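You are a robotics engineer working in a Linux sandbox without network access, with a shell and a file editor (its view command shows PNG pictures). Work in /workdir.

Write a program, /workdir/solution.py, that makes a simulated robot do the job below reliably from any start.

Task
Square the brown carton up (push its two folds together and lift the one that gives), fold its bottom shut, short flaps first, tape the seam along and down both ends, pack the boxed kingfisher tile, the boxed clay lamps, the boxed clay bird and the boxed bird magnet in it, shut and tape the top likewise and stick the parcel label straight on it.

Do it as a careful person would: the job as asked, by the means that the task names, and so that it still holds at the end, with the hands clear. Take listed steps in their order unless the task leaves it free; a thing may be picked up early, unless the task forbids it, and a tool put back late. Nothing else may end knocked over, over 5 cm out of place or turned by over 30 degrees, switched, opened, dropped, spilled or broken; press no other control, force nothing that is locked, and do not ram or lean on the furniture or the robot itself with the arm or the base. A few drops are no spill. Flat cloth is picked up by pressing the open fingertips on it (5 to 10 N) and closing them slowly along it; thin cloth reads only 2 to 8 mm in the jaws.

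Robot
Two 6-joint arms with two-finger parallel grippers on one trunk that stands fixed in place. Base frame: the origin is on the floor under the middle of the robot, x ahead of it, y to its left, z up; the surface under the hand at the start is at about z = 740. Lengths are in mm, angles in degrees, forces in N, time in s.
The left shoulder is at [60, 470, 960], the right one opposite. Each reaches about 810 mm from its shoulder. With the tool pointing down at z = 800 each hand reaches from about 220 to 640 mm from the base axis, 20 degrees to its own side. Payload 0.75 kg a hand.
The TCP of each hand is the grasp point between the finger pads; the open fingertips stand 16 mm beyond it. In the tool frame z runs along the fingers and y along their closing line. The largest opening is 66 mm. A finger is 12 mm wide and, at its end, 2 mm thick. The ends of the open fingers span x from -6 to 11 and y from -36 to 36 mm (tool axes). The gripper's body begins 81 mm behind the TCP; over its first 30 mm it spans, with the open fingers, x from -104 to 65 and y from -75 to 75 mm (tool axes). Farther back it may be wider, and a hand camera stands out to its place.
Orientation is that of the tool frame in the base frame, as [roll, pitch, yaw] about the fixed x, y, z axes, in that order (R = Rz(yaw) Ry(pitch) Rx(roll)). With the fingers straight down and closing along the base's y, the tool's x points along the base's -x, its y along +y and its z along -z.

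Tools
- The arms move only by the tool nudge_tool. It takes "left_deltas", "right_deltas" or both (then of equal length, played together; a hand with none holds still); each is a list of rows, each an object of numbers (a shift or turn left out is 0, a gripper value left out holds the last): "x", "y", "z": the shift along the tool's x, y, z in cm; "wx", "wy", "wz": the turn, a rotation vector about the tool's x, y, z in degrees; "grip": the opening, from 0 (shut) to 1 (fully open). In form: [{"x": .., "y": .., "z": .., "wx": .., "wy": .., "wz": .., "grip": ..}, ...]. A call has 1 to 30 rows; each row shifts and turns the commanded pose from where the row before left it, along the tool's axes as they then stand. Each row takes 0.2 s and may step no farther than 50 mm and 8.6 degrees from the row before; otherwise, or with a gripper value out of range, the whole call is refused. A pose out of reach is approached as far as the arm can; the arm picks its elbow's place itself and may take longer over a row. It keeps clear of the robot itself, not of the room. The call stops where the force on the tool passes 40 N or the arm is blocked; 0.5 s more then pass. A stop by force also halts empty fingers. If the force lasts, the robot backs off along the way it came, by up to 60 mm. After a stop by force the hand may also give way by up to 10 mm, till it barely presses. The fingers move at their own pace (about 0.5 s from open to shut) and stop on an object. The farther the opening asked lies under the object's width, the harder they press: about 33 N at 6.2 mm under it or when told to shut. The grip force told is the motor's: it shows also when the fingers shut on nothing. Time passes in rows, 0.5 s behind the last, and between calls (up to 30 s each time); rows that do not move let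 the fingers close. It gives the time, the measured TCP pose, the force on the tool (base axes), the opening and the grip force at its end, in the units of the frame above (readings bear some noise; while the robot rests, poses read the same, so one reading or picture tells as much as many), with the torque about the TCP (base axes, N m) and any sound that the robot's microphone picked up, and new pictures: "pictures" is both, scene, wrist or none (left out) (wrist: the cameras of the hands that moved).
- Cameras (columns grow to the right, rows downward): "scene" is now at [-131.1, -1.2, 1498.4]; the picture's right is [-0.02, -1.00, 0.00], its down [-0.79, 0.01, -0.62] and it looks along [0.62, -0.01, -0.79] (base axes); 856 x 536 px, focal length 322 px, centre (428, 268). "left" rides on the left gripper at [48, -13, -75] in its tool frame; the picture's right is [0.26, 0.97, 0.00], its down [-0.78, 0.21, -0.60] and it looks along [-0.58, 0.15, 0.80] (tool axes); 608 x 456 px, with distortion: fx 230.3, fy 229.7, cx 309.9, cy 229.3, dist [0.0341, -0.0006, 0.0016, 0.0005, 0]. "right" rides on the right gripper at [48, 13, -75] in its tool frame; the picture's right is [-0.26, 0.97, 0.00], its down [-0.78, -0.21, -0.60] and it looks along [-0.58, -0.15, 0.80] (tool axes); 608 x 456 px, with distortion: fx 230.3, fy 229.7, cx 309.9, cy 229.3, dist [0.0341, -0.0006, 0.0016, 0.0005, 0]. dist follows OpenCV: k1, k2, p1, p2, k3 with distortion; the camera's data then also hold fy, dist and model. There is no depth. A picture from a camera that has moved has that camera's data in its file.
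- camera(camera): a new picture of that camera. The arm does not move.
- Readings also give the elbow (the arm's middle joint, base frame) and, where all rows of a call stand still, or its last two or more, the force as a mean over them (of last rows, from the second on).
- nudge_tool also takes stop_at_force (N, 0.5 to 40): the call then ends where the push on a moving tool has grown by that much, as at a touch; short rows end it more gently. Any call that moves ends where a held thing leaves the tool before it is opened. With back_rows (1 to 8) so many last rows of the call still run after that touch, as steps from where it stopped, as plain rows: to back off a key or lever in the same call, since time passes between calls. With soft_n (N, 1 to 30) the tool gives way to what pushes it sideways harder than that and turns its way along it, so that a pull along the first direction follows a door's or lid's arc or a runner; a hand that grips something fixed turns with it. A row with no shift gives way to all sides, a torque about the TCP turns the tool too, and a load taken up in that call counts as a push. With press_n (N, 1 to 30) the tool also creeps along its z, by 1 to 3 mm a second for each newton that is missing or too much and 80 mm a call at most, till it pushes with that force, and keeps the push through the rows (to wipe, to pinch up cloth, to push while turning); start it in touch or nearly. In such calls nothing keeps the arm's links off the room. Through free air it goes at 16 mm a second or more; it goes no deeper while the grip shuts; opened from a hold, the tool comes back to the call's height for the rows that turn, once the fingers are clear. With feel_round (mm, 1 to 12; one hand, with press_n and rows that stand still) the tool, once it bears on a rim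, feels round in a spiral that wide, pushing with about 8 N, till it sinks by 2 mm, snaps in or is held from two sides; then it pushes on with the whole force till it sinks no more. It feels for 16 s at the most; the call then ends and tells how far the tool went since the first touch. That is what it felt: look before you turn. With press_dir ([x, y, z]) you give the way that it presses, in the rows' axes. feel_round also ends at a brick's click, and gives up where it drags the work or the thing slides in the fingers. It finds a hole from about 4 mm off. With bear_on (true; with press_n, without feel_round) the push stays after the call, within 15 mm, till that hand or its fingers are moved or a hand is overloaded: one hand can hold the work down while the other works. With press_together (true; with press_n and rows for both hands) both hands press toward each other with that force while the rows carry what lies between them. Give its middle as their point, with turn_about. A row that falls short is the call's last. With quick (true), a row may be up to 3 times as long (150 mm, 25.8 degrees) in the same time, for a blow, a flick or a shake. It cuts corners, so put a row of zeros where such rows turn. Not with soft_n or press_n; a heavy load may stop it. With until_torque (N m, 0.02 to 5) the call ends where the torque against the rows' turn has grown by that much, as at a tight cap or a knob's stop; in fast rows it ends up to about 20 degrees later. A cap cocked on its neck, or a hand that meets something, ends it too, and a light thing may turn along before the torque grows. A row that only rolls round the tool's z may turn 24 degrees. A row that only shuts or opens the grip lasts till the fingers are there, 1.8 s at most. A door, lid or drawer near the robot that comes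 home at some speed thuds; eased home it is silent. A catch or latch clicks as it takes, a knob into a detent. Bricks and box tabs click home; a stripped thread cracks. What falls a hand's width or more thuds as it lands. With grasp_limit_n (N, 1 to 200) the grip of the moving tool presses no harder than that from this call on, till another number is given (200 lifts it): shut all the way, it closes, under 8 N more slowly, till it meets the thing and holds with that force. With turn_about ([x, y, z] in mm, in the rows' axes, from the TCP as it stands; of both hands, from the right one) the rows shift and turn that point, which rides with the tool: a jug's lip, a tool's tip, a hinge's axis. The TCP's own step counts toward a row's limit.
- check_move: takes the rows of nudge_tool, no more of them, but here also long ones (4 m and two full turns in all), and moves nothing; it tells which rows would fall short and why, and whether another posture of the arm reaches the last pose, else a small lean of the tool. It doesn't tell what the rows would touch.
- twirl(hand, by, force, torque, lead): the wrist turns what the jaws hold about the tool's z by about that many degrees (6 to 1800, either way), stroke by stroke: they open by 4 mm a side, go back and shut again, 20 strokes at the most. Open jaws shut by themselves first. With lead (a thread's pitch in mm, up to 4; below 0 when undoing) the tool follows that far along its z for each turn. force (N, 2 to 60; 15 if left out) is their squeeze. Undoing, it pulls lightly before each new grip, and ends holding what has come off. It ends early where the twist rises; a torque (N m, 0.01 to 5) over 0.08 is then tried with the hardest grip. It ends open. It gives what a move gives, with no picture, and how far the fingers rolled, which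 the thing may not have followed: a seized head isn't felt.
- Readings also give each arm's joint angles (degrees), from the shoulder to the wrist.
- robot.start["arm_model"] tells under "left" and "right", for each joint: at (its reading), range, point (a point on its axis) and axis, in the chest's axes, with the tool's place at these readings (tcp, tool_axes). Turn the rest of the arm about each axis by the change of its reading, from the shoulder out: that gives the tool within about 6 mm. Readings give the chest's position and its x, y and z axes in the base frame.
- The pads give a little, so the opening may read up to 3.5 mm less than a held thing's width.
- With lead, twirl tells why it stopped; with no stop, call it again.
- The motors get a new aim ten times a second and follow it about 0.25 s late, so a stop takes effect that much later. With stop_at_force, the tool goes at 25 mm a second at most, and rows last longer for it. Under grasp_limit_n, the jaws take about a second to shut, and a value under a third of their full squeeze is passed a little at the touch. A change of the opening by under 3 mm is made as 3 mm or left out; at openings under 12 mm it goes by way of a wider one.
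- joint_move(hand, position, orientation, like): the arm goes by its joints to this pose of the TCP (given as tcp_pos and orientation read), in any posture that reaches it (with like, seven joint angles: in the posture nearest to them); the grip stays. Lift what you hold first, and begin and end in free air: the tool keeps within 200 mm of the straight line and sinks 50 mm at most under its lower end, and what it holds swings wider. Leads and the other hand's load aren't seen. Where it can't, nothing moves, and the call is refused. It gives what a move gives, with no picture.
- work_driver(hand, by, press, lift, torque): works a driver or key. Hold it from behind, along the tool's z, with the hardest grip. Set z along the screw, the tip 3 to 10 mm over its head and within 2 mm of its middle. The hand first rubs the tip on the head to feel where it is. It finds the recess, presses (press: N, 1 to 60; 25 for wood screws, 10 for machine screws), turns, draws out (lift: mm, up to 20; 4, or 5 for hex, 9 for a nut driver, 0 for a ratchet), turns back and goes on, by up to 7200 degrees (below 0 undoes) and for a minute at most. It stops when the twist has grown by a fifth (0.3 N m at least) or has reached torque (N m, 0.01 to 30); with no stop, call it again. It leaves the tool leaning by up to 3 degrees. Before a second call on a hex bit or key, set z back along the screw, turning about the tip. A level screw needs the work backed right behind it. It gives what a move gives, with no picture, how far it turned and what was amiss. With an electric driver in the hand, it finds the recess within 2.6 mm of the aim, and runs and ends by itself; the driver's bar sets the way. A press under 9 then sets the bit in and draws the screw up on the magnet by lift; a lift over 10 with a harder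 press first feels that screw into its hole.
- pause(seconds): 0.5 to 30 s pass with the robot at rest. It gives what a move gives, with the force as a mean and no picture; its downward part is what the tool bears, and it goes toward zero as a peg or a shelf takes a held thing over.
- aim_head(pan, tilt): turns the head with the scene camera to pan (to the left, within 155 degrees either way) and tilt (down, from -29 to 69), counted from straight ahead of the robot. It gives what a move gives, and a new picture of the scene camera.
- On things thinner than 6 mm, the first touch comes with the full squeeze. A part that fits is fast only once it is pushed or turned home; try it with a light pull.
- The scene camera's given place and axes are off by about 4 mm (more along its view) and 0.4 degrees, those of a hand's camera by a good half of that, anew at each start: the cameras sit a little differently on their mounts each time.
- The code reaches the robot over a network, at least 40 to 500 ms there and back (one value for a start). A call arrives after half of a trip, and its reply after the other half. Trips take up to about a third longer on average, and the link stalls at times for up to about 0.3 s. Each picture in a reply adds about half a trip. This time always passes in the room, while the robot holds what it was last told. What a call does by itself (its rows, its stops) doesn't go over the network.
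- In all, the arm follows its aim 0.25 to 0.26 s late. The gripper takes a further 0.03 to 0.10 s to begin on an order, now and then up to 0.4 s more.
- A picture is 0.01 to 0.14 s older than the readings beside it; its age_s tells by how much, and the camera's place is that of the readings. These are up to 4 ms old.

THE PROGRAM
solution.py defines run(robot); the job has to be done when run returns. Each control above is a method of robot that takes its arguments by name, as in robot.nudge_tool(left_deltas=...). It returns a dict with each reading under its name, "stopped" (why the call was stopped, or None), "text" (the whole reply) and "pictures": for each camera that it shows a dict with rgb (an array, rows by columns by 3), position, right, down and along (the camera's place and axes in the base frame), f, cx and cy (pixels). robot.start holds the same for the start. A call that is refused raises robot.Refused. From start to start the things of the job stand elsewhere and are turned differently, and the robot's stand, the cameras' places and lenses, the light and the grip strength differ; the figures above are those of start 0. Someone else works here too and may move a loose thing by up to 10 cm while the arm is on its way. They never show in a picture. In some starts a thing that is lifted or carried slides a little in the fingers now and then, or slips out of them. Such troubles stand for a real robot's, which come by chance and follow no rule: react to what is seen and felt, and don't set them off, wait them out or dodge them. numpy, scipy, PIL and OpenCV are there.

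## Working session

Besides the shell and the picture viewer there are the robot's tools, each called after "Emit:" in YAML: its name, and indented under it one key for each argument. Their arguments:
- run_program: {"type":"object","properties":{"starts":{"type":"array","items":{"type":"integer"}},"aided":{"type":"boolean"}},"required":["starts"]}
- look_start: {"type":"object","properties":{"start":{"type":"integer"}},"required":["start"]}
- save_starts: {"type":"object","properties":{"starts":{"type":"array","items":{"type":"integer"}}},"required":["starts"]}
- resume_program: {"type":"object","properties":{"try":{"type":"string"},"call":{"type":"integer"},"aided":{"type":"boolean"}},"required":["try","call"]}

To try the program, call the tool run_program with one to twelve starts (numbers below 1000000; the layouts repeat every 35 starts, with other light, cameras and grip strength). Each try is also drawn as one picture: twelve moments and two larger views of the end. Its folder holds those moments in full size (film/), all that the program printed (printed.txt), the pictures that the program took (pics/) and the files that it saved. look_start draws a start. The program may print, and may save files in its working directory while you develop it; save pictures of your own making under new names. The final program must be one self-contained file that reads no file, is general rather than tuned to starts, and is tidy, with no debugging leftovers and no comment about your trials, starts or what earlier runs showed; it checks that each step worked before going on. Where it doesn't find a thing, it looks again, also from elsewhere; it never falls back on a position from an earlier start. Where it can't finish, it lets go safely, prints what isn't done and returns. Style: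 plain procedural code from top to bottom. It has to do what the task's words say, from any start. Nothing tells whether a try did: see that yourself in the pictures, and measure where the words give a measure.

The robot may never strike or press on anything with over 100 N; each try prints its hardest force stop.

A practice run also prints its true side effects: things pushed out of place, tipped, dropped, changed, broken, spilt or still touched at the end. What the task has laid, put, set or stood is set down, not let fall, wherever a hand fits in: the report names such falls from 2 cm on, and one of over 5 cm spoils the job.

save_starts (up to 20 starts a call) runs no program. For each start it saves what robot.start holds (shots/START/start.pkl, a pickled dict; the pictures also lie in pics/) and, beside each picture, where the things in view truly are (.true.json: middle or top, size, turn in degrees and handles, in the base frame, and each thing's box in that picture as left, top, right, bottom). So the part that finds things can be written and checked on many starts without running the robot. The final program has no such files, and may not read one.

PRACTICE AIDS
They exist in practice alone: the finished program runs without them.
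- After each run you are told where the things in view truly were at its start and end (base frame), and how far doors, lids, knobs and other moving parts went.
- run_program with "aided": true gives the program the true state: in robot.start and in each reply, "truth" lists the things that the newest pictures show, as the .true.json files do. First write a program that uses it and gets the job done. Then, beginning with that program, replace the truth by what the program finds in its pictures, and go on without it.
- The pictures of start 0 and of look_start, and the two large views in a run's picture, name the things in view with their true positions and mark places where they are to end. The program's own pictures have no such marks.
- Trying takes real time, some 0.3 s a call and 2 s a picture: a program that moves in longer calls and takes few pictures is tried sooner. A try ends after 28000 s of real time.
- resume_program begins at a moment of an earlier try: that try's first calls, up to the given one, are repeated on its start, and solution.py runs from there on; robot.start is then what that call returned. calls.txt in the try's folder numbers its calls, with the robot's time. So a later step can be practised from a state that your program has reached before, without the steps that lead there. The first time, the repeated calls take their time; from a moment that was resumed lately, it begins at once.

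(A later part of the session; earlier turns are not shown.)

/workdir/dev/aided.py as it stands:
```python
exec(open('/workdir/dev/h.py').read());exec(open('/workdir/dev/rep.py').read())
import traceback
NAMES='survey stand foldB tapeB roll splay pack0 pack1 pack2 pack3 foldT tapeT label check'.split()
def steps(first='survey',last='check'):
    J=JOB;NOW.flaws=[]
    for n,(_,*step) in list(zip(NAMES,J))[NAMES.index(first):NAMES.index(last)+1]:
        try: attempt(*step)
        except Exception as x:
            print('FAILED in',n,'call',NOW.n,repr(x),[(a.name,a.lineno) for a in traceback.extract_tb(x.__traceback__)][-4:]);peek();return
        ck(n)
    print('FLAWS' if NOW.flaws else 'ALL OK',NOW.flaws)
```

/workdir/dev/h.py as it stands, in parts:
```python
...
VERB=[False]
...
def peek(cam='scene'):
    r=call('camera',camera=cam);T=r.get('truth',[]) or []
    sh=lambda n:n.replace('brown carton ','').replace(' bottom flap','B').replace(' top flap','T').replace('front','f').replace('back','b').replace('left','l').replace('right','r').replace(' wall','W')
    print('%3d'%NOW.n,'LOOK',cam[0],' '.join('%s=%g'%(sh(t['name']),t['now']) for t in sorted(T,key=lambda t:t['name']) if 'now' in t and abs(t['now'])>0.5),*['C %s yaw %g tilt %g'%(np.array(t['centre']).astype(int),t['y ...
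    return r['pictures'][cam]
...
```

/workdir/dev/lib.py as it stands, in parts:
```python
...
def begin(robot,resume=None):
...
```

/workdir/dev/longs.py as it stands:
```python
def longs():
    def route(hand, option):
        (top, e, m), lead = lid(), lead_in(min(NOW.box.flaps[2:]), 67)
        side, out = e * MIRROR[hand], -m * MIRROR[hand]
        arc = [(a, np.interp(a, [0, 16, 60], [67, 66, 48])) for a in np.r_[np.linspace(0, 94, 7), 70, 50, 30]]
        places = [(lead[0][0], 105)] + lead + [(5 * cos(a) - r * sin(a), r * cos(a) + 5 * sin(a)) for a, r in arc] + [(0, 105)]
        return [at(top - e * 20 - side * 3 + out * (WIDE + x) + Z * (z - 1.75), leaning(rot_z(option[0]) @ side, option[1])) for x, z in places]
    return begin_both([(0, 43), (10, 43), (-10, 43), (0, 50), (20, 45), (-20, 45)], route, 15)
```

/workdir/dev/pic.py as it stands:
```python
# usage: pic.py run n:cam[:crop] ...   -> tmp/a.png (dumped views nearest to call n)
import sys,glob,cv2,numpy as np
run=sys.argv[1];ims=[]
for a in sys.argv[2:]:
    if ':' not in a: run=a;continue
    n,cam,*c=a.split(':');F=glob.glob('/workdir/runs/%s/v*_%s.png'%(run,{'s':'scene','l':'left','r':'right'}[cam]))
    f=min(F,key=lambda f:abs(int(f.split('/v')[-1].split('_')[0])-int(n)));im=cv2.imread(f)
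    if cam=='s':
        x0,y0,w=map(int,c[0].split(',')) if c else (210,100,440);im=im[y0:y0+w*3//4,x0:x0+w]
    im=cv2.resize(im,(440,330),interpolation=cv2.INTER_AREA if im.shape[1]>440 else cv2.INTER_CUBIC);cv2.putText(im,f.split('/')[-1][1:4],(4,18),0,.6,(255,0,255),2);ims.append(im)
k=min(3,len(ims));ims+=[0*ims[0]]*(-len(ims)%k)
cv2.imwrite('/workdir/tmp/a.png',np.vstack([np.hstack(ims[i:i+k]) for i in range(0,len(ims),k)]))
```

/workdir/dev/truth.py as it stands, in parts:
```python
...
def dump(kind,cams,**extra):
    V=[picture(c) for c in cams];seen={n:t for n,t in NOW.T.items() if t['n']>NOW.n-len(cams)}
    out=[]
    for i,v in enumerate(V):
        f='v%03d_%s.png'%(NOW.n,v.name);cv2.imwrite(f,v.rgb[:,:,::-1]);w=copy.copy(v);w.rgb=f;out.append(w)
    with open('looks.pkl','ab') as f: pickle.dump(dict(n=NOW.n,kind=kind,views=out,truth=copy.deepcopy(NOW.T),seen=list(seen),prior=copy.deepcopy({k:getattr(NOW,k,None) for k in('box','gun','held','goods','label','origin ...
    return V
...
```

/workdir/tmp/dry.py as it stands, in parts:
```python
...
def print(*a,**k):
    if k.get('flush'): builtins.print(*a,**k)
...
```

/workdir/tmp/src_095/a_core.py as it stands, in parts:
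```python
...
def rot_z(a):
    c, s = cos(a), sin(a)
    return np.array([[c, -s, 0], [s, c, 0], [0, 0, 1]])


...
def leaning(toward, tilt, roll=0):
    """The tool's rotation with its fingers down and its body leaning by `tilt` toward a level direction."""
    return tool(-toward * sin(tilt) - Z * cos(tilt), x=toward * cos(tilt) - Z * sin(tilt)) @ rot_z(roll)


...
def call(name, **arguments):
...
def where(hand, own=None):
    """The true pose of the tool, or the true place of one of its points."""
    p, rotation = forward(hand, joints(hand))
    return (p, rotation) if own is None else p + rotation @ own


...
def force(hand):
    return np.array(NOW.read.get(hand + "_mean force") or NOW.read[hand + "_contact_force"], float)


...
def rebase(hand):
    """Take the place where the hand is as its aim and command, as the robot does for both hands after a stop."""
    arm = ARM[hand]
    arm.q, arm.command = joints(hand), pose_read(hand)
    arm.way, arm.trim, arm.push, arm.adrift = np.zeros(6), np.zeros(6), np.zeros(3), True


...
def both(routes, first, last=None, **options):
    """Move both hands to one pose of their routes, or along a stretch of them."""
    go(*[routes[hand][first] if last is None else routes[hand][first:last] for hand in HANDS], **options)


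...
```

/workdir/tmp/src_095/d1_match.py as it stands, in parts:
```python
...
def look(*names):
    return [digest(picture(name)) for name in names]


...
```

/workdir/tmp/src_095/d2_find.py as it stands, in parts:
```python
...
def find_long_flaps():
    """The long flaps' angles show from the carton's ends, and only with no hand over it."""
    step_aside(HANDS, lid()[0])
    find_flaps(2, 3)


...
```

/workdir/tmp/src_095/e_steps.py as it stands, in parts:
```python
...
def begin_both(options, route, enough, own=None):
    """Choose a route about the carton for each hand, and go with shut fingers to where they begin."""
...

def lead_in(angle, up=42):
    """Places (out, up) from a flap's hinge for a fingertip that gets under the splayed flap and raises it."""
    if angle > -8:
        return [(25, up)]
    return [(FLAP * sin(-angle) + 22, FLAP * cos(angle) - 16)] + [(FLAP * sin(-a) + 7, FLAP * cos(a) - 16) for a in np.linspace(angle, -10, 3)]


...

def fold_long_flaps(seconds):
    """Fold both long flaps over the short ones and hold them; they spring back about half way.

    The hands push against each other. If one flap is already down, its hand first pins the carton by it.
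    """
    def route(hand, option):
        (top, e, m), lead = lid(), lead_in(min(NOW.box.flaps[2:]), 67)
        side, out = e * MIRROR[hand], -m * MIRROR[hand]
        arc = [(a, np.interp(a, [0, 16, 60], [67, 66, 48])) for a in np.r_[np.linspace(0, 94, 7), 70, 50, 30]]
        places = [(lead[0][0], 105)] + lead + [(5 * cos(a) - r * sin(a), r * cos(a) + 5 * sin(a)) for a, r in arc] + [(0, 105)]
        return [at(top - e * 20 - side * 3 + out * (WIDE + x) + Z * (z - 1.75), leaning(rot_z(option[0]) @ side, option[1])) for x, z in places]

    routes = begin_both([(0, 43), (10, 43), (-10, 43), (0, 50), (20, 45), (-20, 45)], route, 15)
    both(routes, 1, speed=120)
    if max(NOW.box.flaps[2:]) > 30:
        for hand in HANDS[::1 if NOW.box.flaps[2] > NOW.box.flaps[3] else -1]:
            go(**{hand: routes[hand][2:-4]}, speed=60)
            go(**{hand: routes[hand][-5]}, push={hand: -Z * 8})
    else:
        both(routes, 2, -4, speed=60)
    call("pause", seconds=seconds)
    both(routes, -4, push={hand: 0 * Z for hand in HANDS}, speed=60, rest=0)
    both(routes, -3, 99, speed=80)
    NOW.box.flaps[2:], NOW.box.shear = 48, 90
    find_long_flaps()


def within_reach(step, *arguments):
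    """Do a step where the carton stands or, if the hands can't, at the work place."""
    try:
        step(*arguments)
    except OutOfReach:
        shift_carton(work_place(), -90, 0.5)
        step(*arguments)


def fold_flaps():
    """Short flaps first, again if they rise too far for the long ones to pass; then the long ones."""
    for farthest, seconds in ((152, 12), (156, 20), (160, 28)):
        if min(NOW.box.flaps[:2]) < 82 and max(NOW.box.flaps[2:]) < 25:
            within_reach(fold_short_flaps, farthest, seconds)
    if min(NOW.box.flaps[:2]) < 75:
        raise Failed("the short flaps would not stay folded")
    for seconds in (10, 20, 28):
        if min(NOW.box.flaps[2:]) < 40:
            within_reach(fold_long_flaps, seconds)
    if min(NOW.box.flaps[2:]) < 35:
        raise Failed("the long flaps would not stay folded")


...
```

```bash
cd /workdir && cat > solution.py <<'E'
exec(open('/workdir/dev/aided.py').read());exec(open('/workdir/dev/longs.py').read())
def run(robot):
    begin(robot,('096_start1047',34));NOW.read={k:v for k,v in robot.start.items() if k not in('pictures','truth')}
    for h in HANDS: rebase(h);print(h,where(h,TIP),force(h))
    for c in ('scene','left','right'): peek(c)
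    dump('x',look('scene',*HANDS))
E
```

```text
(no output)
```

Emit:
resume_program:
  try: "095_start1047"
  call: 519
  aided: true

```text
start 1047: the program ran to its end; ended at 1050 s after 6 calls; force stops 0; side effects: sh carton back top is still touched; sh carton front top is still touched; picture: runs/097_start1047/film.png
truly, at the start (base frame, mm): brown carton middle [454.0, 88.0, 742.0], turned -97.0 degrees; boxed kingfisher tile middle [595.0, 258.0, 765.0], turned -110.0 degrees; brown carton inside top [410.0, 94.0, 818.0], turned -97.0 degrees; boxed clay lamps middle [595.0, 420.0, 767.0], turned -29.0 degrees; boxed clay bird middle [480.0, 435.0, 770.0], turned -140.0 degrees; boxed bird magnet middle [345.0, 452.0, 763.0], turned -25.0 degrees; parcel label middle [486.0, -397.0, 827.0], turned -86.0 degrees; brown carton back bottom flap middle [348.0, -50.0, 751.0], turned to 0.0 degrees (shut 90.0, open 0.0); brown carton back wall middle [436.0, -60.0, 751.0], turned to 178.0 degrees (shut 90.0, open 0.0); brown carton front bottom flap middle [366.0, 99.0, 742.0], turned to 0.0 degrees (shut 90.0, open 0.0); brown carton back top flap middle [524.0, -71.0, 751.0], turned to 0.0 degrees (shut 90.0, open 0.0); brown carton left bottom flap middle [373.0, 129.0, 748.0], turned to 0.0 degrees (shut 90.0, open 0.0); brown carton left wall middle [458.0, 118.0, 748.0], turned to 2.0 degrees (shut 90.0, open 0.0); order ware board middle [476.0, 389.0, 746.0], turned -98.0 degrees; blue tape gun middle [472.0, -265.0, 781.0], turned 4.0 degrees; brown carton front top flap middle [542.0, 78.0, 742.0], turned to 0.0 degrees (shut 90.0, open 0.0)
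truly, at the end (base frame, mm): brown carton middle [463.0, 7.0, 792.0], turned -91.0 degrees; boxed clay lamps middle [385.0, -57.0, 762.0], turned -180.0 degrees; parcel label middle [486.0, -397.0, 827.0], turned -86.0 degrees; brown carton back top flap middle [341.0, 4.0, 865.0], turned to 55.5 degrees (shut 90.0, open 0.0); brown carton front top flap middle [425.0, 7.0, 847.0], turned to 84.2 degrees (shut 90.0, open 0.0); brown carton left top flap middle [389.0, 74.0, 839.0], turned to 89.5 degrees (shut 90.0, open 0.0); brown carton back wall middle [309.0, 5.0, 792.0], turned to 92.1 degrees (shut 90.0, open 0.0); brown carton right top flap middle [383.0, -63.0, 840.0], turned to 89.1 degrees (shut 90.0, open 0.0); brown carton right wall middle [384.0, -101.0, 792.0], turned to 87.9 degrees (shut 90.0, open 0.0); blue tape gun middle [475.0, -265.0, 781.0], turned 3.0 degrees; packing ware board middle [477.0, -331.0, 746.0], turned -86.0 degrees; carton leaflet middle [792.0, 34.0, 873.0], turned -86.0 degrees; order ware board middle [475.0, 389.0, 746.0], turned -98.0 degrees; label feeder middle [512.0, -395.0, 789.0], turned -86.0 degrees
truly, parts that move: brown carton back bottom flap turns from 90 (shut) to 0 (open) degrees: 0 at the start, 0 to 90.1 on the way, 90.1 at the end; brown carton back wall turns from 90 (shut) to 0 (open) degrees: 178 at the start, 92.1 to 178 on the way, 92.1 at the end; brown carton front bottom flap turns from 90 (shut) to 0 (open) degrees: 0 at the start, 0 to 90 on the way, 90 at the end; brown carton back top flap turns from 90 (shut) to 0 (open) degrees: 0 at the start, -67.7 to 55.5 on the way, 55.5 at the end; brown carton left bottom flap turns from 90 (shut) to 0 (open) degrees: 0 at the start, 0 to 89.8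 on the way, 89.8 at the end; brown carton left wall turns from 90 (shut) to 0 (open) degrees: 2 at the start, 2 to 87.9 on the way, 87.9 at the end; brown carton front top flap turns from 90 (shut) to 0 (open) degrees: 0 at the start, -56.4 to 84.2 on the way, 84.2 at the end; brown carton right top flap turns from 90 (shut) to 0 (open) degrees: 86.9 at the start, 86.8 to 89.1 on the way, 89.1 at the end
left [399.3  14.9 861.3] [ 9.1  0.1 10.6]
right [322.9  35.6 865.1] [-10.9  -9.1  17.5]
 35 LOOK s bB=90.1 bT=55.2 bW=92.1 fB=90 fT=83.9 lB=89.8 lT=89.5 lW=87.9 rT=89.1 rW=87.9 C [463   6 792] yaw -91 tilt 90
 36 LOOK l bB=90.1 bT=55.3 bW=92.1 fB=90 fT=83.9 lB=89.8 lT=89.5 lW=87.9 rT=89.1 rW=87.9 C [463   6 792] yaw -91 tilt 90
 37 LOOK r bT=55.3 bW=92.1 fT=84 lT=89.5 rT=89.1 rW=87.9 C [463   6 792] yaw -91 tilt 90
```

```bash
cd /workdir && python dev/pic.py 097_start1047 40:s:320,150,240 40:l 40:r
```

```text
(no output)
```

View /workdir/tmp/a.png

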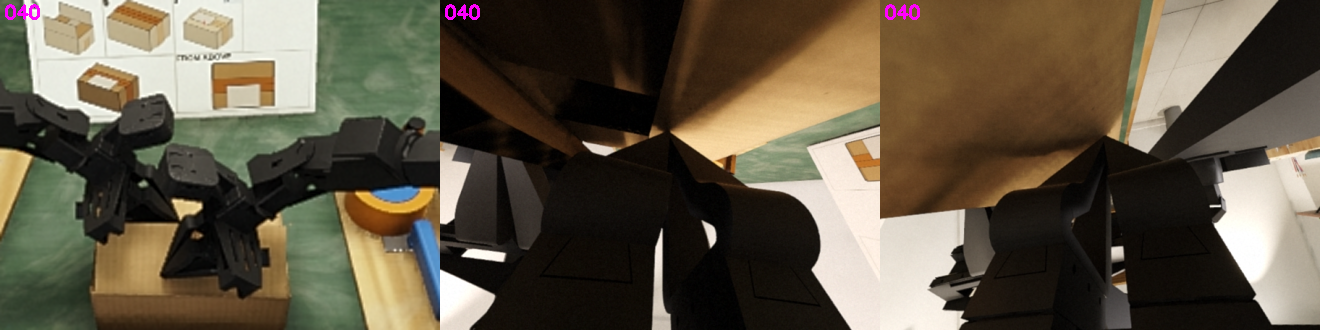

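Emit:
resume_program:
  try: "095_start1047"
  call: 534
  aided: true

```text
start 1047: the program ran to its end; ended at 1088 s after 6 calls; force stops 0; side effects: sh carton front top is still touched; picture: runs/098_start1047/film.png
truly, at the start (base frame, mm): brown carton middle [454.0, 88.0, 742.0], turned -97.0 degrees; boxed kingfisher tile middle [595.0, 258.0, 765.0], turned -110.0 degrees; brown carton inside top [410.0, 94.0, 818.0], turned -97.0 degrees; boxed clay lamps middle [595.0, 420.0, 767.0], turned -29.0 degrees; boxed clay bird middle [480.0, 435.0, 770.0], turned -140.0 degrees; boxed bird magnet middle [345.0, 452.0, 763.0], turned -25.0 degrees; parcel label middle [486.0, -397.0, 827.0], turned -86.0 degrees; brown carton back bottom flap middle [348.0, -50.0, 751.0], turned to 0.0 degrees (shut 90.0, open 0.0); brown carton back wall middle [436.0, -60.0, 751.0], turned to 178.0 degrees (shut 90.0, open 0.0); brown carton front bottom flap middle [366.0, 99.0, 742.0], turned to 0.0 degrees (shut 90.0, open 0.0); brown carton back top flap middle [524.0, -71.0, 751.0], turned to 0.0 degrees (shut 90.0, open 0.0); brown carton left bottom flap middle [373.0, 129.0, 748.0], turned to 0.0 degrees (shut 90.0, open 0.0); brown carton left wall middle [458.0, 118.0, 748.0], turned to 2.0 degrees (shut 90.0, open 0.0); order ware board middle [476.0, 389.0, 746.0], turned -98.0 degrees; blue tape gun middle [472.0, -265.0, 781.0], turned 4.0 degrees; brown carton front top flap middle [542.0, 78.0, 742.0], turned to 0.0 degrees (shut 90.0, open 0.0)
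truly, at the end (base frame, mm): brown carton middle [464.0, 9.0, 792.0], turned -90.0 degrees; parcel label middle [486.0, -397.0, 827.0], turned -86.0 degrees; brown carton front top flap middle [426.0, 9.0, 843.0], turned to 90.3 degrees (shut 90.0, open 0.0); brown carton back top flap middle [319.0, 4.0, 880.0], turned to 12.2 degrees (shut 90.0, open 0.0); brown carton left top flap middle [389.0, 75.0, 839.0], turned to 90.0 degrees (shut 90.0, open 0.0); brown carton right top flap middle [386.0, -62.0, 839.0], turned to 90.0 degrees (shut 90.0, open 0.0); brown carton back wall middle [311.0, 4.0, 792.0], turned to 92.1 degrees (shut 90.0, open 0.0); brown carton right wall middle [387.0, -100.0, 792.0], turned to 87.9 degrees (shut 90.0, open 0.0); blue tape gun middle [475.0, -265.0, 781.0], turned 3.0 degrees; carton leaflet middle [792.0, 34.0, 873.0], turned -86.0 degrees; order ware board middle [475.0, 389.0, 746.0], turned -98.0 degrees; packing ware board middle [477.0, -331.0, 746.0], turned -86.0 degrees; label feeder middle [512.0, -395.0, 789.0], turned -86.0 degrees
truly, parts that move: brown carton back bottom flap turns from 90 (shut) to 0 (open) degrees: 0 at the start, 0 to 0 on the way, 0 at the end; brown carton back wall turns from 90 (shut) to 0 (open) degrees: 178 at the start, 92.1 to 178 on the way, 92.1 at the end; brown carton front bottom flap turns from 90 (shut) to 0 (open) degrees: 0 at the start, 0 to 0 on the way, 0 at the end; brown carton back top flap turns from 90 (shut) to 0 (open) degrees: 0 at the start, 0 to 56.3 on the way, 12.2 at the end; brown carton left bottom flap turns from 90 (shut) to 0 (open) degrees: 0 at the start, 0 to 0 on the way, 0 at the end; brown carton left wall turns from 90 (shut) to 0 (open)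 degrees: 2 at the start, 2 to 87.9 on the way, 87.9 at the end; brown carton front top flap turns from 90 (shut) to 0 (open) degrees: 0 at the start, 0 to 90.3 on the way, 90.3 at the end; brown carton left top flap turns from 90 (shut) to 0 (open) degrees: 89.5 at the start, 88.9 to 90 on the way, 90 at the end
left [423.7  22.  854. ] [ 0.1  1.5 13. ]
right [287.8  29.2 906.8] [0.3 0.7 1.7]
 35 LOOK s bT=12.2 bW=92.1 fT=90.3 lT=90 lW=87.9 rT=90 rW=87.9 C [464   9 792] yaw -90 tilt 90
 36 LOOK l bT=12.2 bW=92.1 fT=90.3 lT=90 lW=87.9 rT=90 rW=87.9 C [464   9 792] yaw -90 tilt 90
 37 LOOK r bT=12.2 bW=92.1 fT=90.3 lT=90 rT=90 rW=87.9 C [464   9 792] yaw -90 tilt 90
```

Emit:
resume_program:
  try: "095_start1047"
  call: 535
  aided: true

```text
start 1047: the program ran to its end; ended at 1092 s after 6 calls; force stops 1, the hardest at 40 N; side effects: sh carton back top is still touched; sh carton front top is still touched; picture: runs/099_start1047/film.png
truly, at the start (base frame, mm): brown carton middle [454.0, 88.0, 742.0], turned -97.0 degrees; boxed kingfisher tile middle [595.0, 258.0, 765.0], turned -110.0 degrees; brown carton inside top [410.0, 94.0, 818.0], turned -97.0 degrees; boxed clay lamps middle [595.0, 420.0, 767.0], turned -29.0 degrees; boxed clay bird middle [480.0, 435.0, 770.0], turned -140.0 degrees; boxed bird magnet middle [345.0, 452.0, 763.0], turned -25.0 degrees; parcel label middle [486.0, -397.0, 827.0], turned -86.0 degrees; brown carton back bottom flap middle [348.0, -50.0, 751.0], turned to 0.0 degrees (shut 90.0, open 0.0); brown carton back wall middle [436.0, -60.0, 751.0], turned to 178.0 degrees (shut 90.0, open 0.0); brown carton front bottom flap middle [366.0, 99.0, 742.0], turned to 0.0 degrees (shut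 90.0, open 0.0); brown carton back top flap middle [524.0, -71.0, 751.0], turned to 0.0 degrees (shut 90.0, open 0.0); brown carton left bottom flap middle [373.0, 129.0, 748.0], turned to 0.0 degrees (shut 90.0, open 0.0); brown carton left wall middle [458.0, 118.0, 748.0], turned to 2.0 degrees (shut 90.0, open 0.0); order ware board middle [476.0, 389.0, 746.0], turned -98.0 degrees; blue tape gun middle [472.0, -265.0, 781.0], turned 4.0 degrees; brown carton front top flap middle [542.0, 78.0, 742.0], turned to 0.0 degrees (shut 90.0, open 0.0)
truly, at the end (base frame, mm): brown carton middle [475.0, 25.0, 792.0], turned -84.0 degrees; parcel label middle [486.0, -397.0, 827.0], turned -86.0 degrees; brown carton front top flap middle [437.0, 21.0, 843.0], turned to 89.6 degrees (shut 90.0, open 0.0); brown carton back top flap middle [345.0, 6.0, 875.0], turned to 35.0 degrees (shut 90.0, open 0.0); brown carton left top flap middle [393.0, 83.0, 839.0], turned to 89.7 degrees (shut 90.0, open 0.0); brown carton right top flap middle [405.0, -54.0, 840.0], turned to 89.7 degrees (shut 90.0, open 0.0); brown carton back wall middle [323.0, 4.0, 793.0], turned to 92.1 degrees (shut 90.0, open 0.0); brown carton right wall middle [409.0, -92.0, 793.0], turned to 87.9 degrees (shut 90.0, open 0.0); blue tape gun middle [475.0, -265.0, 781.0], turned 3.0 degrees; carton leaflet middle [792.0, 34.0, 873.0], turned -86.0 degrees; order ware board middle [475.0, 389.0, 746.0], turned -98.0 degrees; packing ware board middle [477.0, -331.0, 746.0], turned -86.0 degrees
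truly, parts that move: brown carton back bottom flap turns from 90 (shut) to 0 (open) degrees: 0 at the start, 0 to 0 on the way, 0 at the end; brown carton back wall turns from 90 (shut) to 0 (open) degrees: 178 at the start, 92.1 to 178 on the way, 92.1 at the end; brown carton front bottom flap turns from 90 (shut) to 0 (open) degrees: 0 at the start, 0 to 0 on the way, 0 at the end; brown carton back top flap turns from 90 (shut) to 0 (open) degrees: 0 at the start, 0 to 35 on the way, 35 at the end; brown carton left bottom flap turns from 90 (shut) to 0 (open) degrees: 0 at the start, 0 to 0 on the way, 0 at the end; brown carton left wall turns from 90 (shut) to 0 (open) degrees: 2 at the start, 2 to 87.9 on the way, 87.9 at the end; brown carton front top flap turns from 90 (shut) to 0 (open) degrees: 0 at the start, 0 to 90.3 on the way, 89.6 at the end; brown carton left top flap turns from 90 (shut) to 0 (open) degrees: 90 at the start, 89.7 to 90 on the way, 89.7 at the end
left [436.5  30.6 854.4] [11.8  3.6 13. ]
right [344.9  49.6 893.5] [-22.4 -13.7  29.4]
 35 LOOK s bT=35 bW=92.1 fT=90.3 lT=90 lW=87.9 rT=90 rW=87.9 C [475  25 792] yaw -84 tilt 90
 36 LOOK l bT=35 bW=92.1 fT=90.1 lT=89.8 lW=87.9 rT=89.8 rW=87.9 C [475  25 792] yaw -84 tilt 90
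 37 LOOK r bT=35 bW=92.1 fT=90 lT=89.7 lW=87.9 rT=89.7 rW=87.9 C [475  25 792] yaw -84 tilt 90
```

```bash
cd /workdir && python dev/pic.py 098_start1047 40:s:320,150,240 40:l 40:r 099_start1047 40:s:320,150,240 40:l 40:r
```

```text
(no output)
```

View /workdir/tmp/a.png

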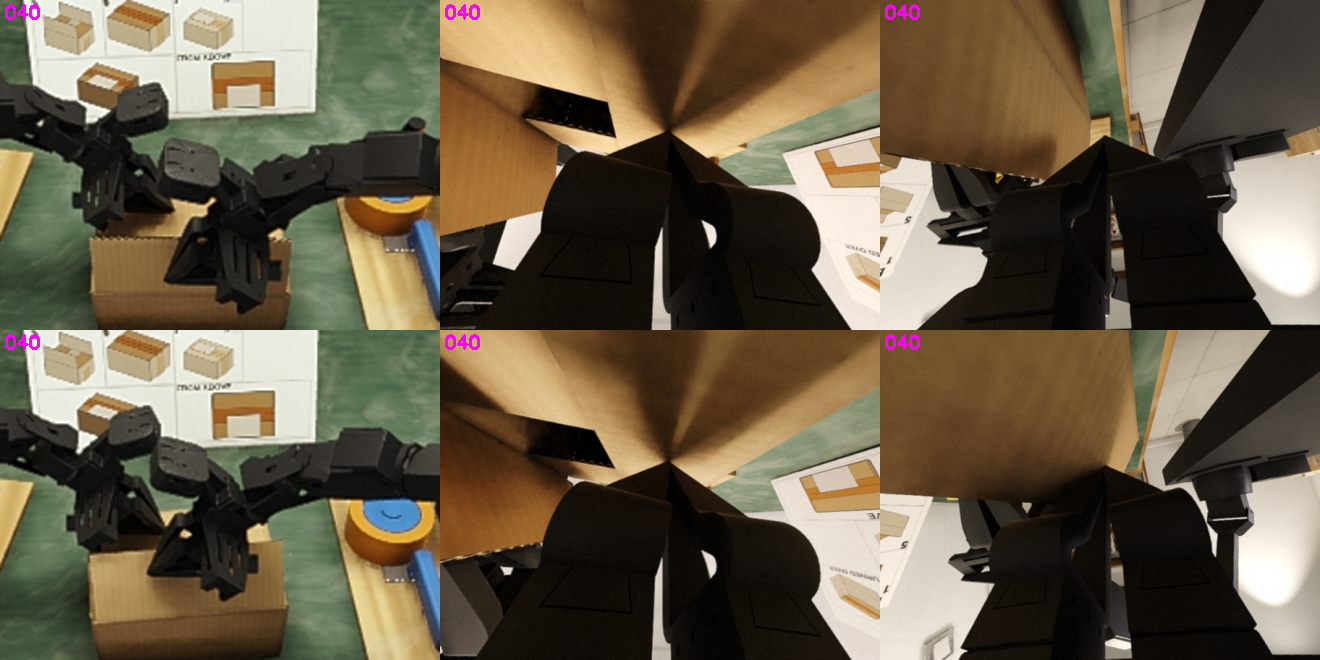

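```bash
cd /workdir && cat > solution.py <<'E'
exec(open('/workdir/dev/aided.py').read())
def run(robot):
    begin(robot,('096_start1047',34));NOW.read={k:v for k,v in robot.start.items() if k not in('pictures','truth')}
    for h in HANDS: rebase(h)
    p,R=where('right');t=where('right',TIP);VERB[0]=True
    def pose(a):
        r=np.interp(a,[0,16,60],[67,66,48]);return at([310.5-(5*cos(a)-r*sin(a)),t[1],843+r*cos(a)+5*sin(a)],R)
    for a in (16,31,39,47,55,63,71,79,87,94):
        go(right=pose(a),speed=60);peek()
        if np.linalg.norm(force('right'))>18: break
    dump('x',look('scene',*HANDS))
    go(right=[pose(b) for b in np.linspace(a,0,5)[1:]],speed=60);peek()
E
```

```text
(no output)
```

Emit:
resume_program:
  try: "095_start1047"
  call: 534
  aided: true

```text
start 1047: the program ran to its end; ended at 1096 s after 11 calls; force stops 0; side effects: sh carton front top is still touched; picture: runs/100_start1047/film.png
truly, at the start (base frame, mm): brown carton middle [454.0, 88.0, 742.0], turned -97.0 degrees; boxed kingfisher tile middle [595.0, 258.0, 765.0], turned -110.0 degrees; brown carton inside top [410.0, 94.0, 818.0], turned -97.0 degrees; boxed clay lamps middle [595.0, 420.0, 767.0], turned -29.0 degrees; boxed clay bird middle [480.0, 435.0, 770.0], turned -140.0 degrees; boxed bird magnet middle [345.0, 452.0, 763.0], turned -25.0 degrees; parcel label middle [486.0, -397.0, 827.0], turned -86.0 degrees; brown carton back bottom flap middle [348.0, -50.0, 751.0], turned to 0.0 degrees (shut 90.0, open 0.0); brown carton back wall middle [436.0, -60.0, 751.0], turned to 178.0 degrees (shut 90.0, open 0.0); brown carton front bottom flap middle [366.0, 99.0, 742.0], turned to 0.0 degrees (shut 90.0, open 0.0);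 brown carton back top flap middle [524.0, -71.0, 751.0], turned to 0.0 degrees (shut 90.0, open 0.0); brown carton left bottom flap middle [373.0, 129.0, 748.0], turned to 0.0 degrees (shut 90.0, open 0.0); brown carton left wall middle [458.0, 118.0, 748.0], turned to 2.0 degrees (shut 90.0, open 0.0); order ware board middle [476.0, 389.0, 746.0], turned -98.0 degrees; blue tape gun middle [472.0, -265.0, 781.0], turned 4.0 degrees; brown carton front top flap middle [542.0, 78.0, 742.0], turned to 0.0 degrees (shut 90.0, open 0.0)
truly, at the end (base frame, mm): brown carton middle [465.0, 9.0, 792.0], turned -90.0 degrees; parcel label middle [486.0, -397.0, 827.0], turned -86.0 degrees; brown carton front top flap middle [427.0, 9.0, 843.0], turned to 90.3 degrees (shut 90.0, open 0.0); brown carton back top flap middle [319.0, 4.0, 880.0], turned to 12.2 degrees (shut 90.0, open 0.0); brown carton left top flap middle [389.0, 75.0, 839.0], turned to 90.0 degrees (shut 90.0, open 0.0); brown carton right top flap middle [387.0, -62.0, 839.0], turned to 90.0 degrees (shut 90.0, open 0.0); brown carton back wall middle [311.0, 4.0, 792.0], turned to 92.0 degrees (shut 90.0, open 0.0); brown carton right wall middle [388.0, -100.0, 792.0], turned to 88.0 degrees (shut 90.0, open 0.0); blue tape gun middle [475.0, -265.0, 781.0], turned 3.0 degrees; carton leaflet middle [792.0, 34.0, 873.0], turned -86.0 degrees; order ware board middle [475.0, 389.0, 746.0], turned -98.0 degrees; packing ware board middle [477.0, -331.0, 746.0], turned -86.0 degrees; label feeder middle [512.0, -395.0, 789.0], turned -86.0 degrees
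truly, parts that move: brown carton back bottom flap turns from 90 (shut) to 0 (open) degrees: 0 at the start, 0 to 0 on the way, 0 at the end; brown carton back wall turns from 90 (shut) to 0 (open) degrees: 178 at the start, 92 to 178 on the way, 92 at the end; brown carton front bottom flap turns from 90 (shut) to 0 (open) degrees: 0 at the start, 0 to 0 on the way, 0 at the end; brown carton back top flap turns from 90 (shut) to 0 (open) degrees: 0 at the start, 0 to 25.6 on the way, 12.2 at the end; brown carton left bottom flap turns from 90 (shut) to 0 (open) degrees: 0 at the start, 0 to 0 on the way, 0 at the end; brown carton left wall turns from 90 (shut) to 0 (open) degrees: 2 at the start, 2 to 2 on the way, 2 at the end; brown carton front top flap turns from 90 (shut) to 0 (open) degrees: 0 at the start, 0 to 90.3 on the way, 90.3 at the end; brown carton left top flap turns from 90 (shut) to 0 (open) degrees: 90 at the start, 90 to 90 on the way, 90 at the end
 35 r tip [323.5  29.7 911.7] miss [-0.4  0.6  3.9] F [-4.5 -4.3  0.2] g 0.0
 36 LOOK s bT=18.2 bW=92.1 fT=90.3 lT=90 rT=90 rW=87.9 C [464   9 792] yaw -90 tilt 90
 37 r tip [332.2  33.6 907.6] miss [-4.8  4.4 10.7] F [-10.   -8.7   6.4] g 0.0
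 38 LOOK s bT=25.5 bW=92.1 fT=90.3 lT=90 rT=90 rW=87.9 C [464   9 792] yaw -90 tilt 90
 39 r tip [331.8  37.7 907.6] miss [-10.5   8.5  17.5] F [-14.4 -11.6  11.5] g 0.0
 40 LOOK s bT=25.6 bW=92.1 fT=90.3 lT=90 rT=90 rW=87.9 C [465   9 792] yaw -90 tilt 90
 44 r tip [306.8  31.6 915.5] miss [1.3 2.4 5.5] F [ 3.5  5.1 -1.1] g 0.0
 45 LOOK s bT=12.2 bW=92 fT=90.3 lT=90 rT=90 rW=88 C [465   9 792] yaw -90 tilt 90
```

```bash
cd /workdir; grep -h "   flaps .*bT=-" runs/08[5-8]*/log.txt | sed 's/ [a-z][BW]=[-0-9]*//g' | cut -c8-100 | awk 'NR%2==0' | head -40
```

```text
flaps [ 85.5  87.  -57.  -55.5] bT=-56 fT=-59 lT=89 rT=86
flaps [ 85.5  84.  -52.5 -58.5] bT=-59 fT=-57 lT=88 rT=87
flaps [ 88.5  87.  -54.  -54. ] bT=-56 fT=-54 lT=86 rT=87
flaps [-37.5 -42.  -54.  -54. ] bT=-54 lT=-43 rT=-39
flaps [-37.5 -40.5 -55.5 -54. ] bT=-55 fT=-56 lT=-40 rT=-38
flaps [-40.5 -40.5 -55.5 -55.5] bT=-56 fT=-56 lT=-43 rT=-42
flaps [-39.  -43.5 -52.5 -55.5] bT=-58 fT=-56 lT=-42 rT=-41
flaps [-39.  -43.5 -57.  -54. ] bT=-55 fT=-58 lT=-44 rT=-40
flaps [-40.5 -40.5 -54.  -57. ] bT=-57 fT=-54 lT=-40 rT=-41
flaps [-40.5 -40.5 -55.5 -55.5] bT=-57 fT=-58 lT=-43 rT=-42
flaps [-42. -42. -54. -57.] bT=-57 fT=-56 lT=-42 rT=-42
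flaps [ 85.5  87.  -54.  -57. ] bT=-57 fT=-56 lT=88 rT=87
flaps [ 87.  90. -54. -54.] bT=-55 fT=-53 lT=90 rT=87
flaps [ 88.5  88.5 -52.5 -54. ] bT=-55 fT=-52 lT=87 rT=87
flaps [ 87.   85.5 -55.5 -55.5] bT=-57 fT=-55 lT=85 rT=87
flaps [ 87.   88.5 -55.5 -54. ] bT=-56 fT=-56 lT=88 rT=87
flaps [ 87.   85.5 -55.5 -55.5] bT=-55 fT=-54 lT=86 rT=87
flaps [ 85.5  90.  -58.5 -54. ] bT=-55 fT=-52 lT=88 rT=85
flaps [ 85.5  85.5 -54.  -57. ] bT=-57 fT=-54 lT=86 rT=85
flaps [ 85.5  88.5 -55.5 -54. ] bT=-56 fT=-57 lT=90 rT=87
flaps [ 85.5  88.5 -60.  -52.5] bT=-54 fT=-60 lT=90 rT=85
flaps [-40.5 -40.5 -57.  -57. ] bT=-57 lT=-41 rT=-40
```

```bash
cd /workdir && cat tmp/ed.py && cat > tmp/e101.py <<'E'
import re
f='/workdir/src/e_steps.py';s=open(f).read()
a=s.index('def fold_long_flaps');b=s.index('def within_reach')
s=s[:a]+'''def fold_long_flaps(farthest, seconds):
    """Fold both long flaps in, each from where it stands, and hold them; they spring back by about 45 degrees."""
    def route(hand, option):
        (top, e, m), angle = lid(), NOW.box.flaps[2 + HANDS.index(hand)]
        side, out = e * MIRROR[hand], -m * MIRROR[hand]
        beside = 28 - FLAP * sin(angle)
        places = [(beside, 105), (beside, FLAP * cos(angle) - np.interp(angle, [-10, 10], [16, 10]))]
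        for a in np.r_[np.linspace(angle + 8, farthest, 7), farthest - np.array([24, 44, 64])]:
            r = np.interp(a, [0, 16, 60], [67, 66, 48])
            places.append((10 - FLAP * sin(a), FLAP * cos(a) - 16) if a < -10 else (5 * cos(a) - r * sin(a), r * cos(a) + 5 * sin(a)))
        places.append((max(0, places[-1][0]), 105))
        return [at(top - e * 20 - side * 3 + out * (WIDE + x) + Z * (z - 1.75), leaning(rot_z(option[0]) @ side, option[1])) for x, z in places]

    routes = begin_both([(0, 43), (10, 43), (-10, 43), (0, 50), (20, 45), (-20, 45)], route, 15)
    both(routes, 1, speed=120)
    both(routes, 2, -4, speed=60)
    call("pause", seconds=seconds)
    both(routes, -4, 99, speed=80)
    NOW.box.flaps[2:], NOW.box.shear = farthest - 46, 90
    find_long_flaps()


'''+s[b:]
old=s[s.index('    for seconds in (10, 20, 28):\n        if min(NOW.box.flaps[2:]) < 40'):s.index('    if min(NOW.box.flaps[2:]) < 35:\n        raise')]
s=s.replace(old,'''    for seconds in (10, 20, 28):
        if min(NOW.box.flaps[2:]) < -25:  # raising splayed flaps shifts the carton, so it gets a stroke of its own
            within_reach(fold_long_flaps, 45, 1)
        if -25 <= min(NOW.box.flaps[2:]) < 40:
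            within_reach(fold_long_flaps, 94, seconds)
''')
s=s.replace('''def lead_in(angle, up=42):
    """Places (out, up) from a flap's hinge for a fingertip that gets under the splayed flap and raises it."""
    if angle > -8:
        return [(25, up)]''','''def lead_in(angle):
    """Places (out, up) from a short flap's hinge for a fingertip that gets under the splayed flap and raises it."""
    if angle > -8:
        return [(25, 42)]''')
open(f,'w').write(s)
E
python tmp/e101.py && cat > dev/graft.py <<'E'
def graft(robot,state):
    begin(robot,state);NOW.read={k:v for k,v in robot.start.items() if k not in('pictures','truth')}
    for h in HANDS: rebase(h)
E
cat > solution.py <<'E'
exec(open('/workdir/dev/aided.py').read());exec(open('/workdir/dev/graft.py').read())
def run(robot):
    graft(robot,('096_start1047',34));NOW.box.flaps[2:]=-55,-55;VERB[0]=True
    steps('foldT','foldT');print(open('log.txt').read())
E
```

```text
def sub(f,pairs):
    f='/workdir/'+f;s=open(f).read()
    for a,b in pairs:
        assert s.count(a)==1,(f,a,s.count(a))
        s=s.replace(a,b)
    open(f,'w').write(s)
def between(f,a,b):
    s=open('/workdir/'+f).read();i=s.index(a);return s[i:s.index(b,i)]
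```

Emit:
resume_program:
  try: "095_start1047"
  call: 512
  aided: true

```text
start 1047: the program ran to its end; ended at 1090 s after 28 calls; force stops 0; side effects: none; picture: runs/101_start1047/film.png
truly, at the start (base frame, mm): brown carton middle [454.0, 88.0, 742.0], turned -97.0 degrees; boxed kingfisher tile middle [595.0, 258.0, 765.0], turned -110.0 degrees; brown carton inside top [410.0, 94.0, 818.0], turned -97.0 degrees; boxed clay lamps middle [595.0, 420.0, 767.0], turned -29.0 degrees; boxed clay bird middle [480.0, 435.0, 770.0], turned -140.0 degrees; boxed bird magnet middle [345.0, 452.0, 763.0], turned -25.0 degrees; parcel label middle [486.0, -397.0, 827.0], turned -86.0 degrees; brown carton back bottom flap middle [348.0, -50.0, 751.0], turned to 0.0 degrees (shut 90.0, open 0.0); brown carton back wall middle [436.0, -60.0, 751.0], turned to 178.0 degrees (shut 90.0, open 0.0); brown carton front bottom flap middle [366.0, 99.0, 742.0], turned to 0.0 degrees (shut 90.0, open 0.0); brown carton back top flap middle [524.0, -71.0, 751.0], turned to 0.0 degrees (shut 90.0, open 0.0); brown carton left bottom flap middle [373.0, 129.0, 748.0], turned to 0.0 degrees (shut 90.0, open 0.0); brown carton left wall middle [458.0, 118.0, 748.0], turned to 2.0 degrees (shut 90.0, open 0.0); order ware board middle [476.0, 389.0, 746.0], turned -98.0 degrees; blue tape gun middle [472.0, -265.0, 781.0], turned 4.0 degrees; brown carton front top flap middle [542.0, 78.0, 742.0], turned to 0.0 degrees (shut 90.0, open 0.0)
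truly, at the end (base frame, mm): brown carton middle [467.0, 6.0, 792.0], turned -92.0 degrees; boxed kingfisher tile middle [392.0, 72.0, 760.0], turned 178.0 degrees; boxed clay lamps middle [388.0, -56.0, 762.0], turned 180.0 degrees; parcel label middle [486.0, -397.0, 827.0], turned -86.0 degrees; brown carton left top flap middle [393.0, 75.0, 840.0], turned to 88.9 degrees (shut 90.0, open 0.0); brown carton right top flap middle [387.0, -62.0, 840.0], turned to 88.4 degrees (shut 90.0, open 0.0); blue tape gun middle [475.0, -265.0, 781.0], turned 3.0 degrees; brown carton left wall middle [393.0, 113.0, 792.0], turned to 88.0 degrees (shut 90.0, open 0.0); brown carton right wall middle [386.0, -101.0, 792.0], turned to 88.0 degrees (shut 90.0, open 0.0); label feeder middle [512.0, -395.0, 789.0], turned -86.0 degrees; brown carton back top flap middle [341.0, 5.0, 869.0], turned to 46.8 degrees (shut 90.0, open 0.0); packing ware board middle [477.0, -331.0, 746.0], turned -86.0 degrees; order ware board middle [475.0, 389.0, 746.0], turned -98.0 degrees; brown carton front top flap middle [438.0, 7.0, 868.0], turned to 49.2 degrees (shut 90.0, open 0.0); brown carton left bottom flap middle [393.0, 75.0, 745.0], turned to 89.7 degrees (shut 90.0, open 0.0); brown carton back wall middle [313.0, 6.0, 792.0], turned to 92.0 degrees (shut 90.0, open 0.0)
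truly, parts that move: brown carton back bottom flap turns from 90 (shut) to 0 (open) degrees: 0 at the start, 0 to 90.1 on the way, 90.1 at the end; brown carton back wall turns from 90 (shut) to 0 (open) degrees: 178 at the start, 92 to 178 on the way, 92 at the end; brown carton front bottom flap turns from 90 (shut) to 0 (open) degrees: 0 at the start, 0 to 90 on the way, 90 at the end; brown carton back top flap turns from 90 (shut) to 0 (open) degrees: 0 at the start, -64.3 to 90.3 on the way, 46.8 at the end; brown carton left bottom flap turns from 90 (shut) to 0 (open) degrees: 0 at the start, 0 to 89.8 on the way, 89.7 at the end; brown carton left wall turns from 90 (shut) to 0 (open) degrees: 2 at the start, 2 to 88 on the way, 88 at the end; brown carton front top flap turns from 90 (shut) to 0 (open) degrees: 0 at the start, -56.4 to 90.3 on the way, 49.2 at the end; brown carton right top flap turns from 90 (shut) to 0 (open) degrees: 86.9 at the start, 86.8 to 90 on the way, 88.4 at the end
 37 l tip [521.3   8.7 947.6] miss [-0.4  1.4 -0.2] F [-7.8  4.8 -1. ] g 0.0 | r tip [189.1  32.  947.5] miss [ 0.5 -0.6 -0.3] F [ 2.2  5.4 -0.4] g 0.0
 41 l tip [525.7   7.9 947.5] miss [-0.5  0.8 -0.3] F [-7.4  5.2 -1.1] g 0.0 | r tip [192.9  29.7 947.7] miss [ 0.  -0.2 -0.1] F [ 0.9  4.8 -1.7] g 0.0
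 42 l tip [527.    8.5 869.9] miss [ 0.8  1.4 -0.5] F [ 1.1 -0.5  1.5] g 0.0 | r tip [191.9  29.2 871.8] miss [-0.9 -0.6  1.5] F [-0.4  0.2  3. ] g 0.0
 43 l tip [404.7  14.7 890.4] miss [3.4 1.3 5.8] F [ 6.2 -3.5  1.4] g 0.0 | r tip [319.5  25.4 889.3] miss [1.8 1.8 4.7] F [-2.7 -3.1  5.2] g 0.0
 45 l tip [471.4  10.  946.6] miss [ 0.7  0.1 -1.1] F [ 0.  -0.3 -2.7] g 0.0 | r tip [249.3  26.7 945.7] miss [ 1.  -0.4 -2.1] F [-0.2 -0.3 -2.5] g 0.0
 46 l tip [ 331.6  286.5 1076.4] miss [ 0.1 -2.  -1.1] F [ 3.6 -1.   0.5] g 66.1 | r tip [ 330.8 -291.6 1077.8] miss [ 1.8 -0.7 -0.2] F [4.2 0.8 1.2] g 65.5
 50 l tip [479.8  16.5 947.4] miss [ 1.  -1.7 -0.3] F [-5.2  3.6 -0.2] g 0.0 | r tip [298.3  29.5 947. ] miss [ 1.  -1.3 -0.7] F [-2.6 -4.  -0.1] g 0.0
 54 l tip [478.9  17.  944.4] miss [ 0.1 -0.9 -3.3] F [ 6.5 -4.6 -0.6] g 0.0 | r tip [298.8  28.7 946.3] miss [ 1.7 -0.3 -1.4] F [ 3.7  4.9 -1.8] g 0.0
 55 l tip [477.6  16.5 907.2] miss [-1.1 -1.5  0.6] F [ 0.6 -0.5  1.8] g 0.0 | r tip [297.8  28.7 905.9] miss [ 0.7 -0.4 -1.4] F [0.7 1.2 2.3] g 0.0
 56 l tip [425.6  19.3 854.2] miss [ 5.4 -0.3  9.8] F [1.4 3.4 9.8] g 0.0 | r tip [359.4  33.1 855.3] miss [-4.   5.9 10.9] F [-6.  -5.5 10.2] g 0.0
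 58 l tip [469.   17.3 947.6] miss [ 0.5 -1.  -0.2] F [-5.4  3.6 -0.6] g 0.0 | r tip [315.6  27.4 947.7] miss [ 0.4 -1.1 -0. ] F [ 1.7  2.2 -1.9] g 0.0
 59 l tip [ 333.   292.5 1077.5] miss [-0.  -1.  -0.3] F [ 3.5 -1.   1. ] g 66.1 | r tip [ 331.9 -285.7 1079.9] miss [1.3 0.4 1.9] F [3.7 0.9 1.4] g 65.8
foldT:62 ALL OK []
 40 find_carton upright sh90 w 0.56 (0.34) at [358  -1] -93 moved [ 4 -2] 0 carton err [ 7.1 -5.9] 1.1 tilt 90
 49 find_carton upright sh90 w 0.56 (0.36) at [390   3] -92 moved [32  5] 1 carton err [ 1.  -4.8] 0.2 tilt 90
 49    flaps [86.  86.  13.5  7.5] bT=6 fT=15 lB=90 lT=89 lW=88 rT=87
 53 find_carton upright sh90 w 0.50 (0.29) at [391   3] -92 moved [ 0 -1] 0 carton err [ 2.  -5.3] 0.4 tilt 90
 62 find_carton upright sh90 w 0.70 (0.49) at [392   2] -92 moved [2 0] -0 carton err [ 2.5 -5.8] 0.2 tilt 90
 62    flaps [86.  86.  48.  43.5] bT=47 fT=49 lB=90 lT=89 lW=88 rT=88
 62 == CK foldT t 1088.9
```

```bash
cd /workdir && cat > solution.py <<'E'
exec(open('/workdir/dev/aided.py').read());exec(open('/workdir/dev/graft.py').read())
def run(robot):
    graft(robot,('096_start1047',34));NOW.box.flaps[2:]=48;find_long_flaps();VERB[0]=True
    steps('foldT','foldT');print(open('log.txt').read())
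E
```

```text
(no output)
```

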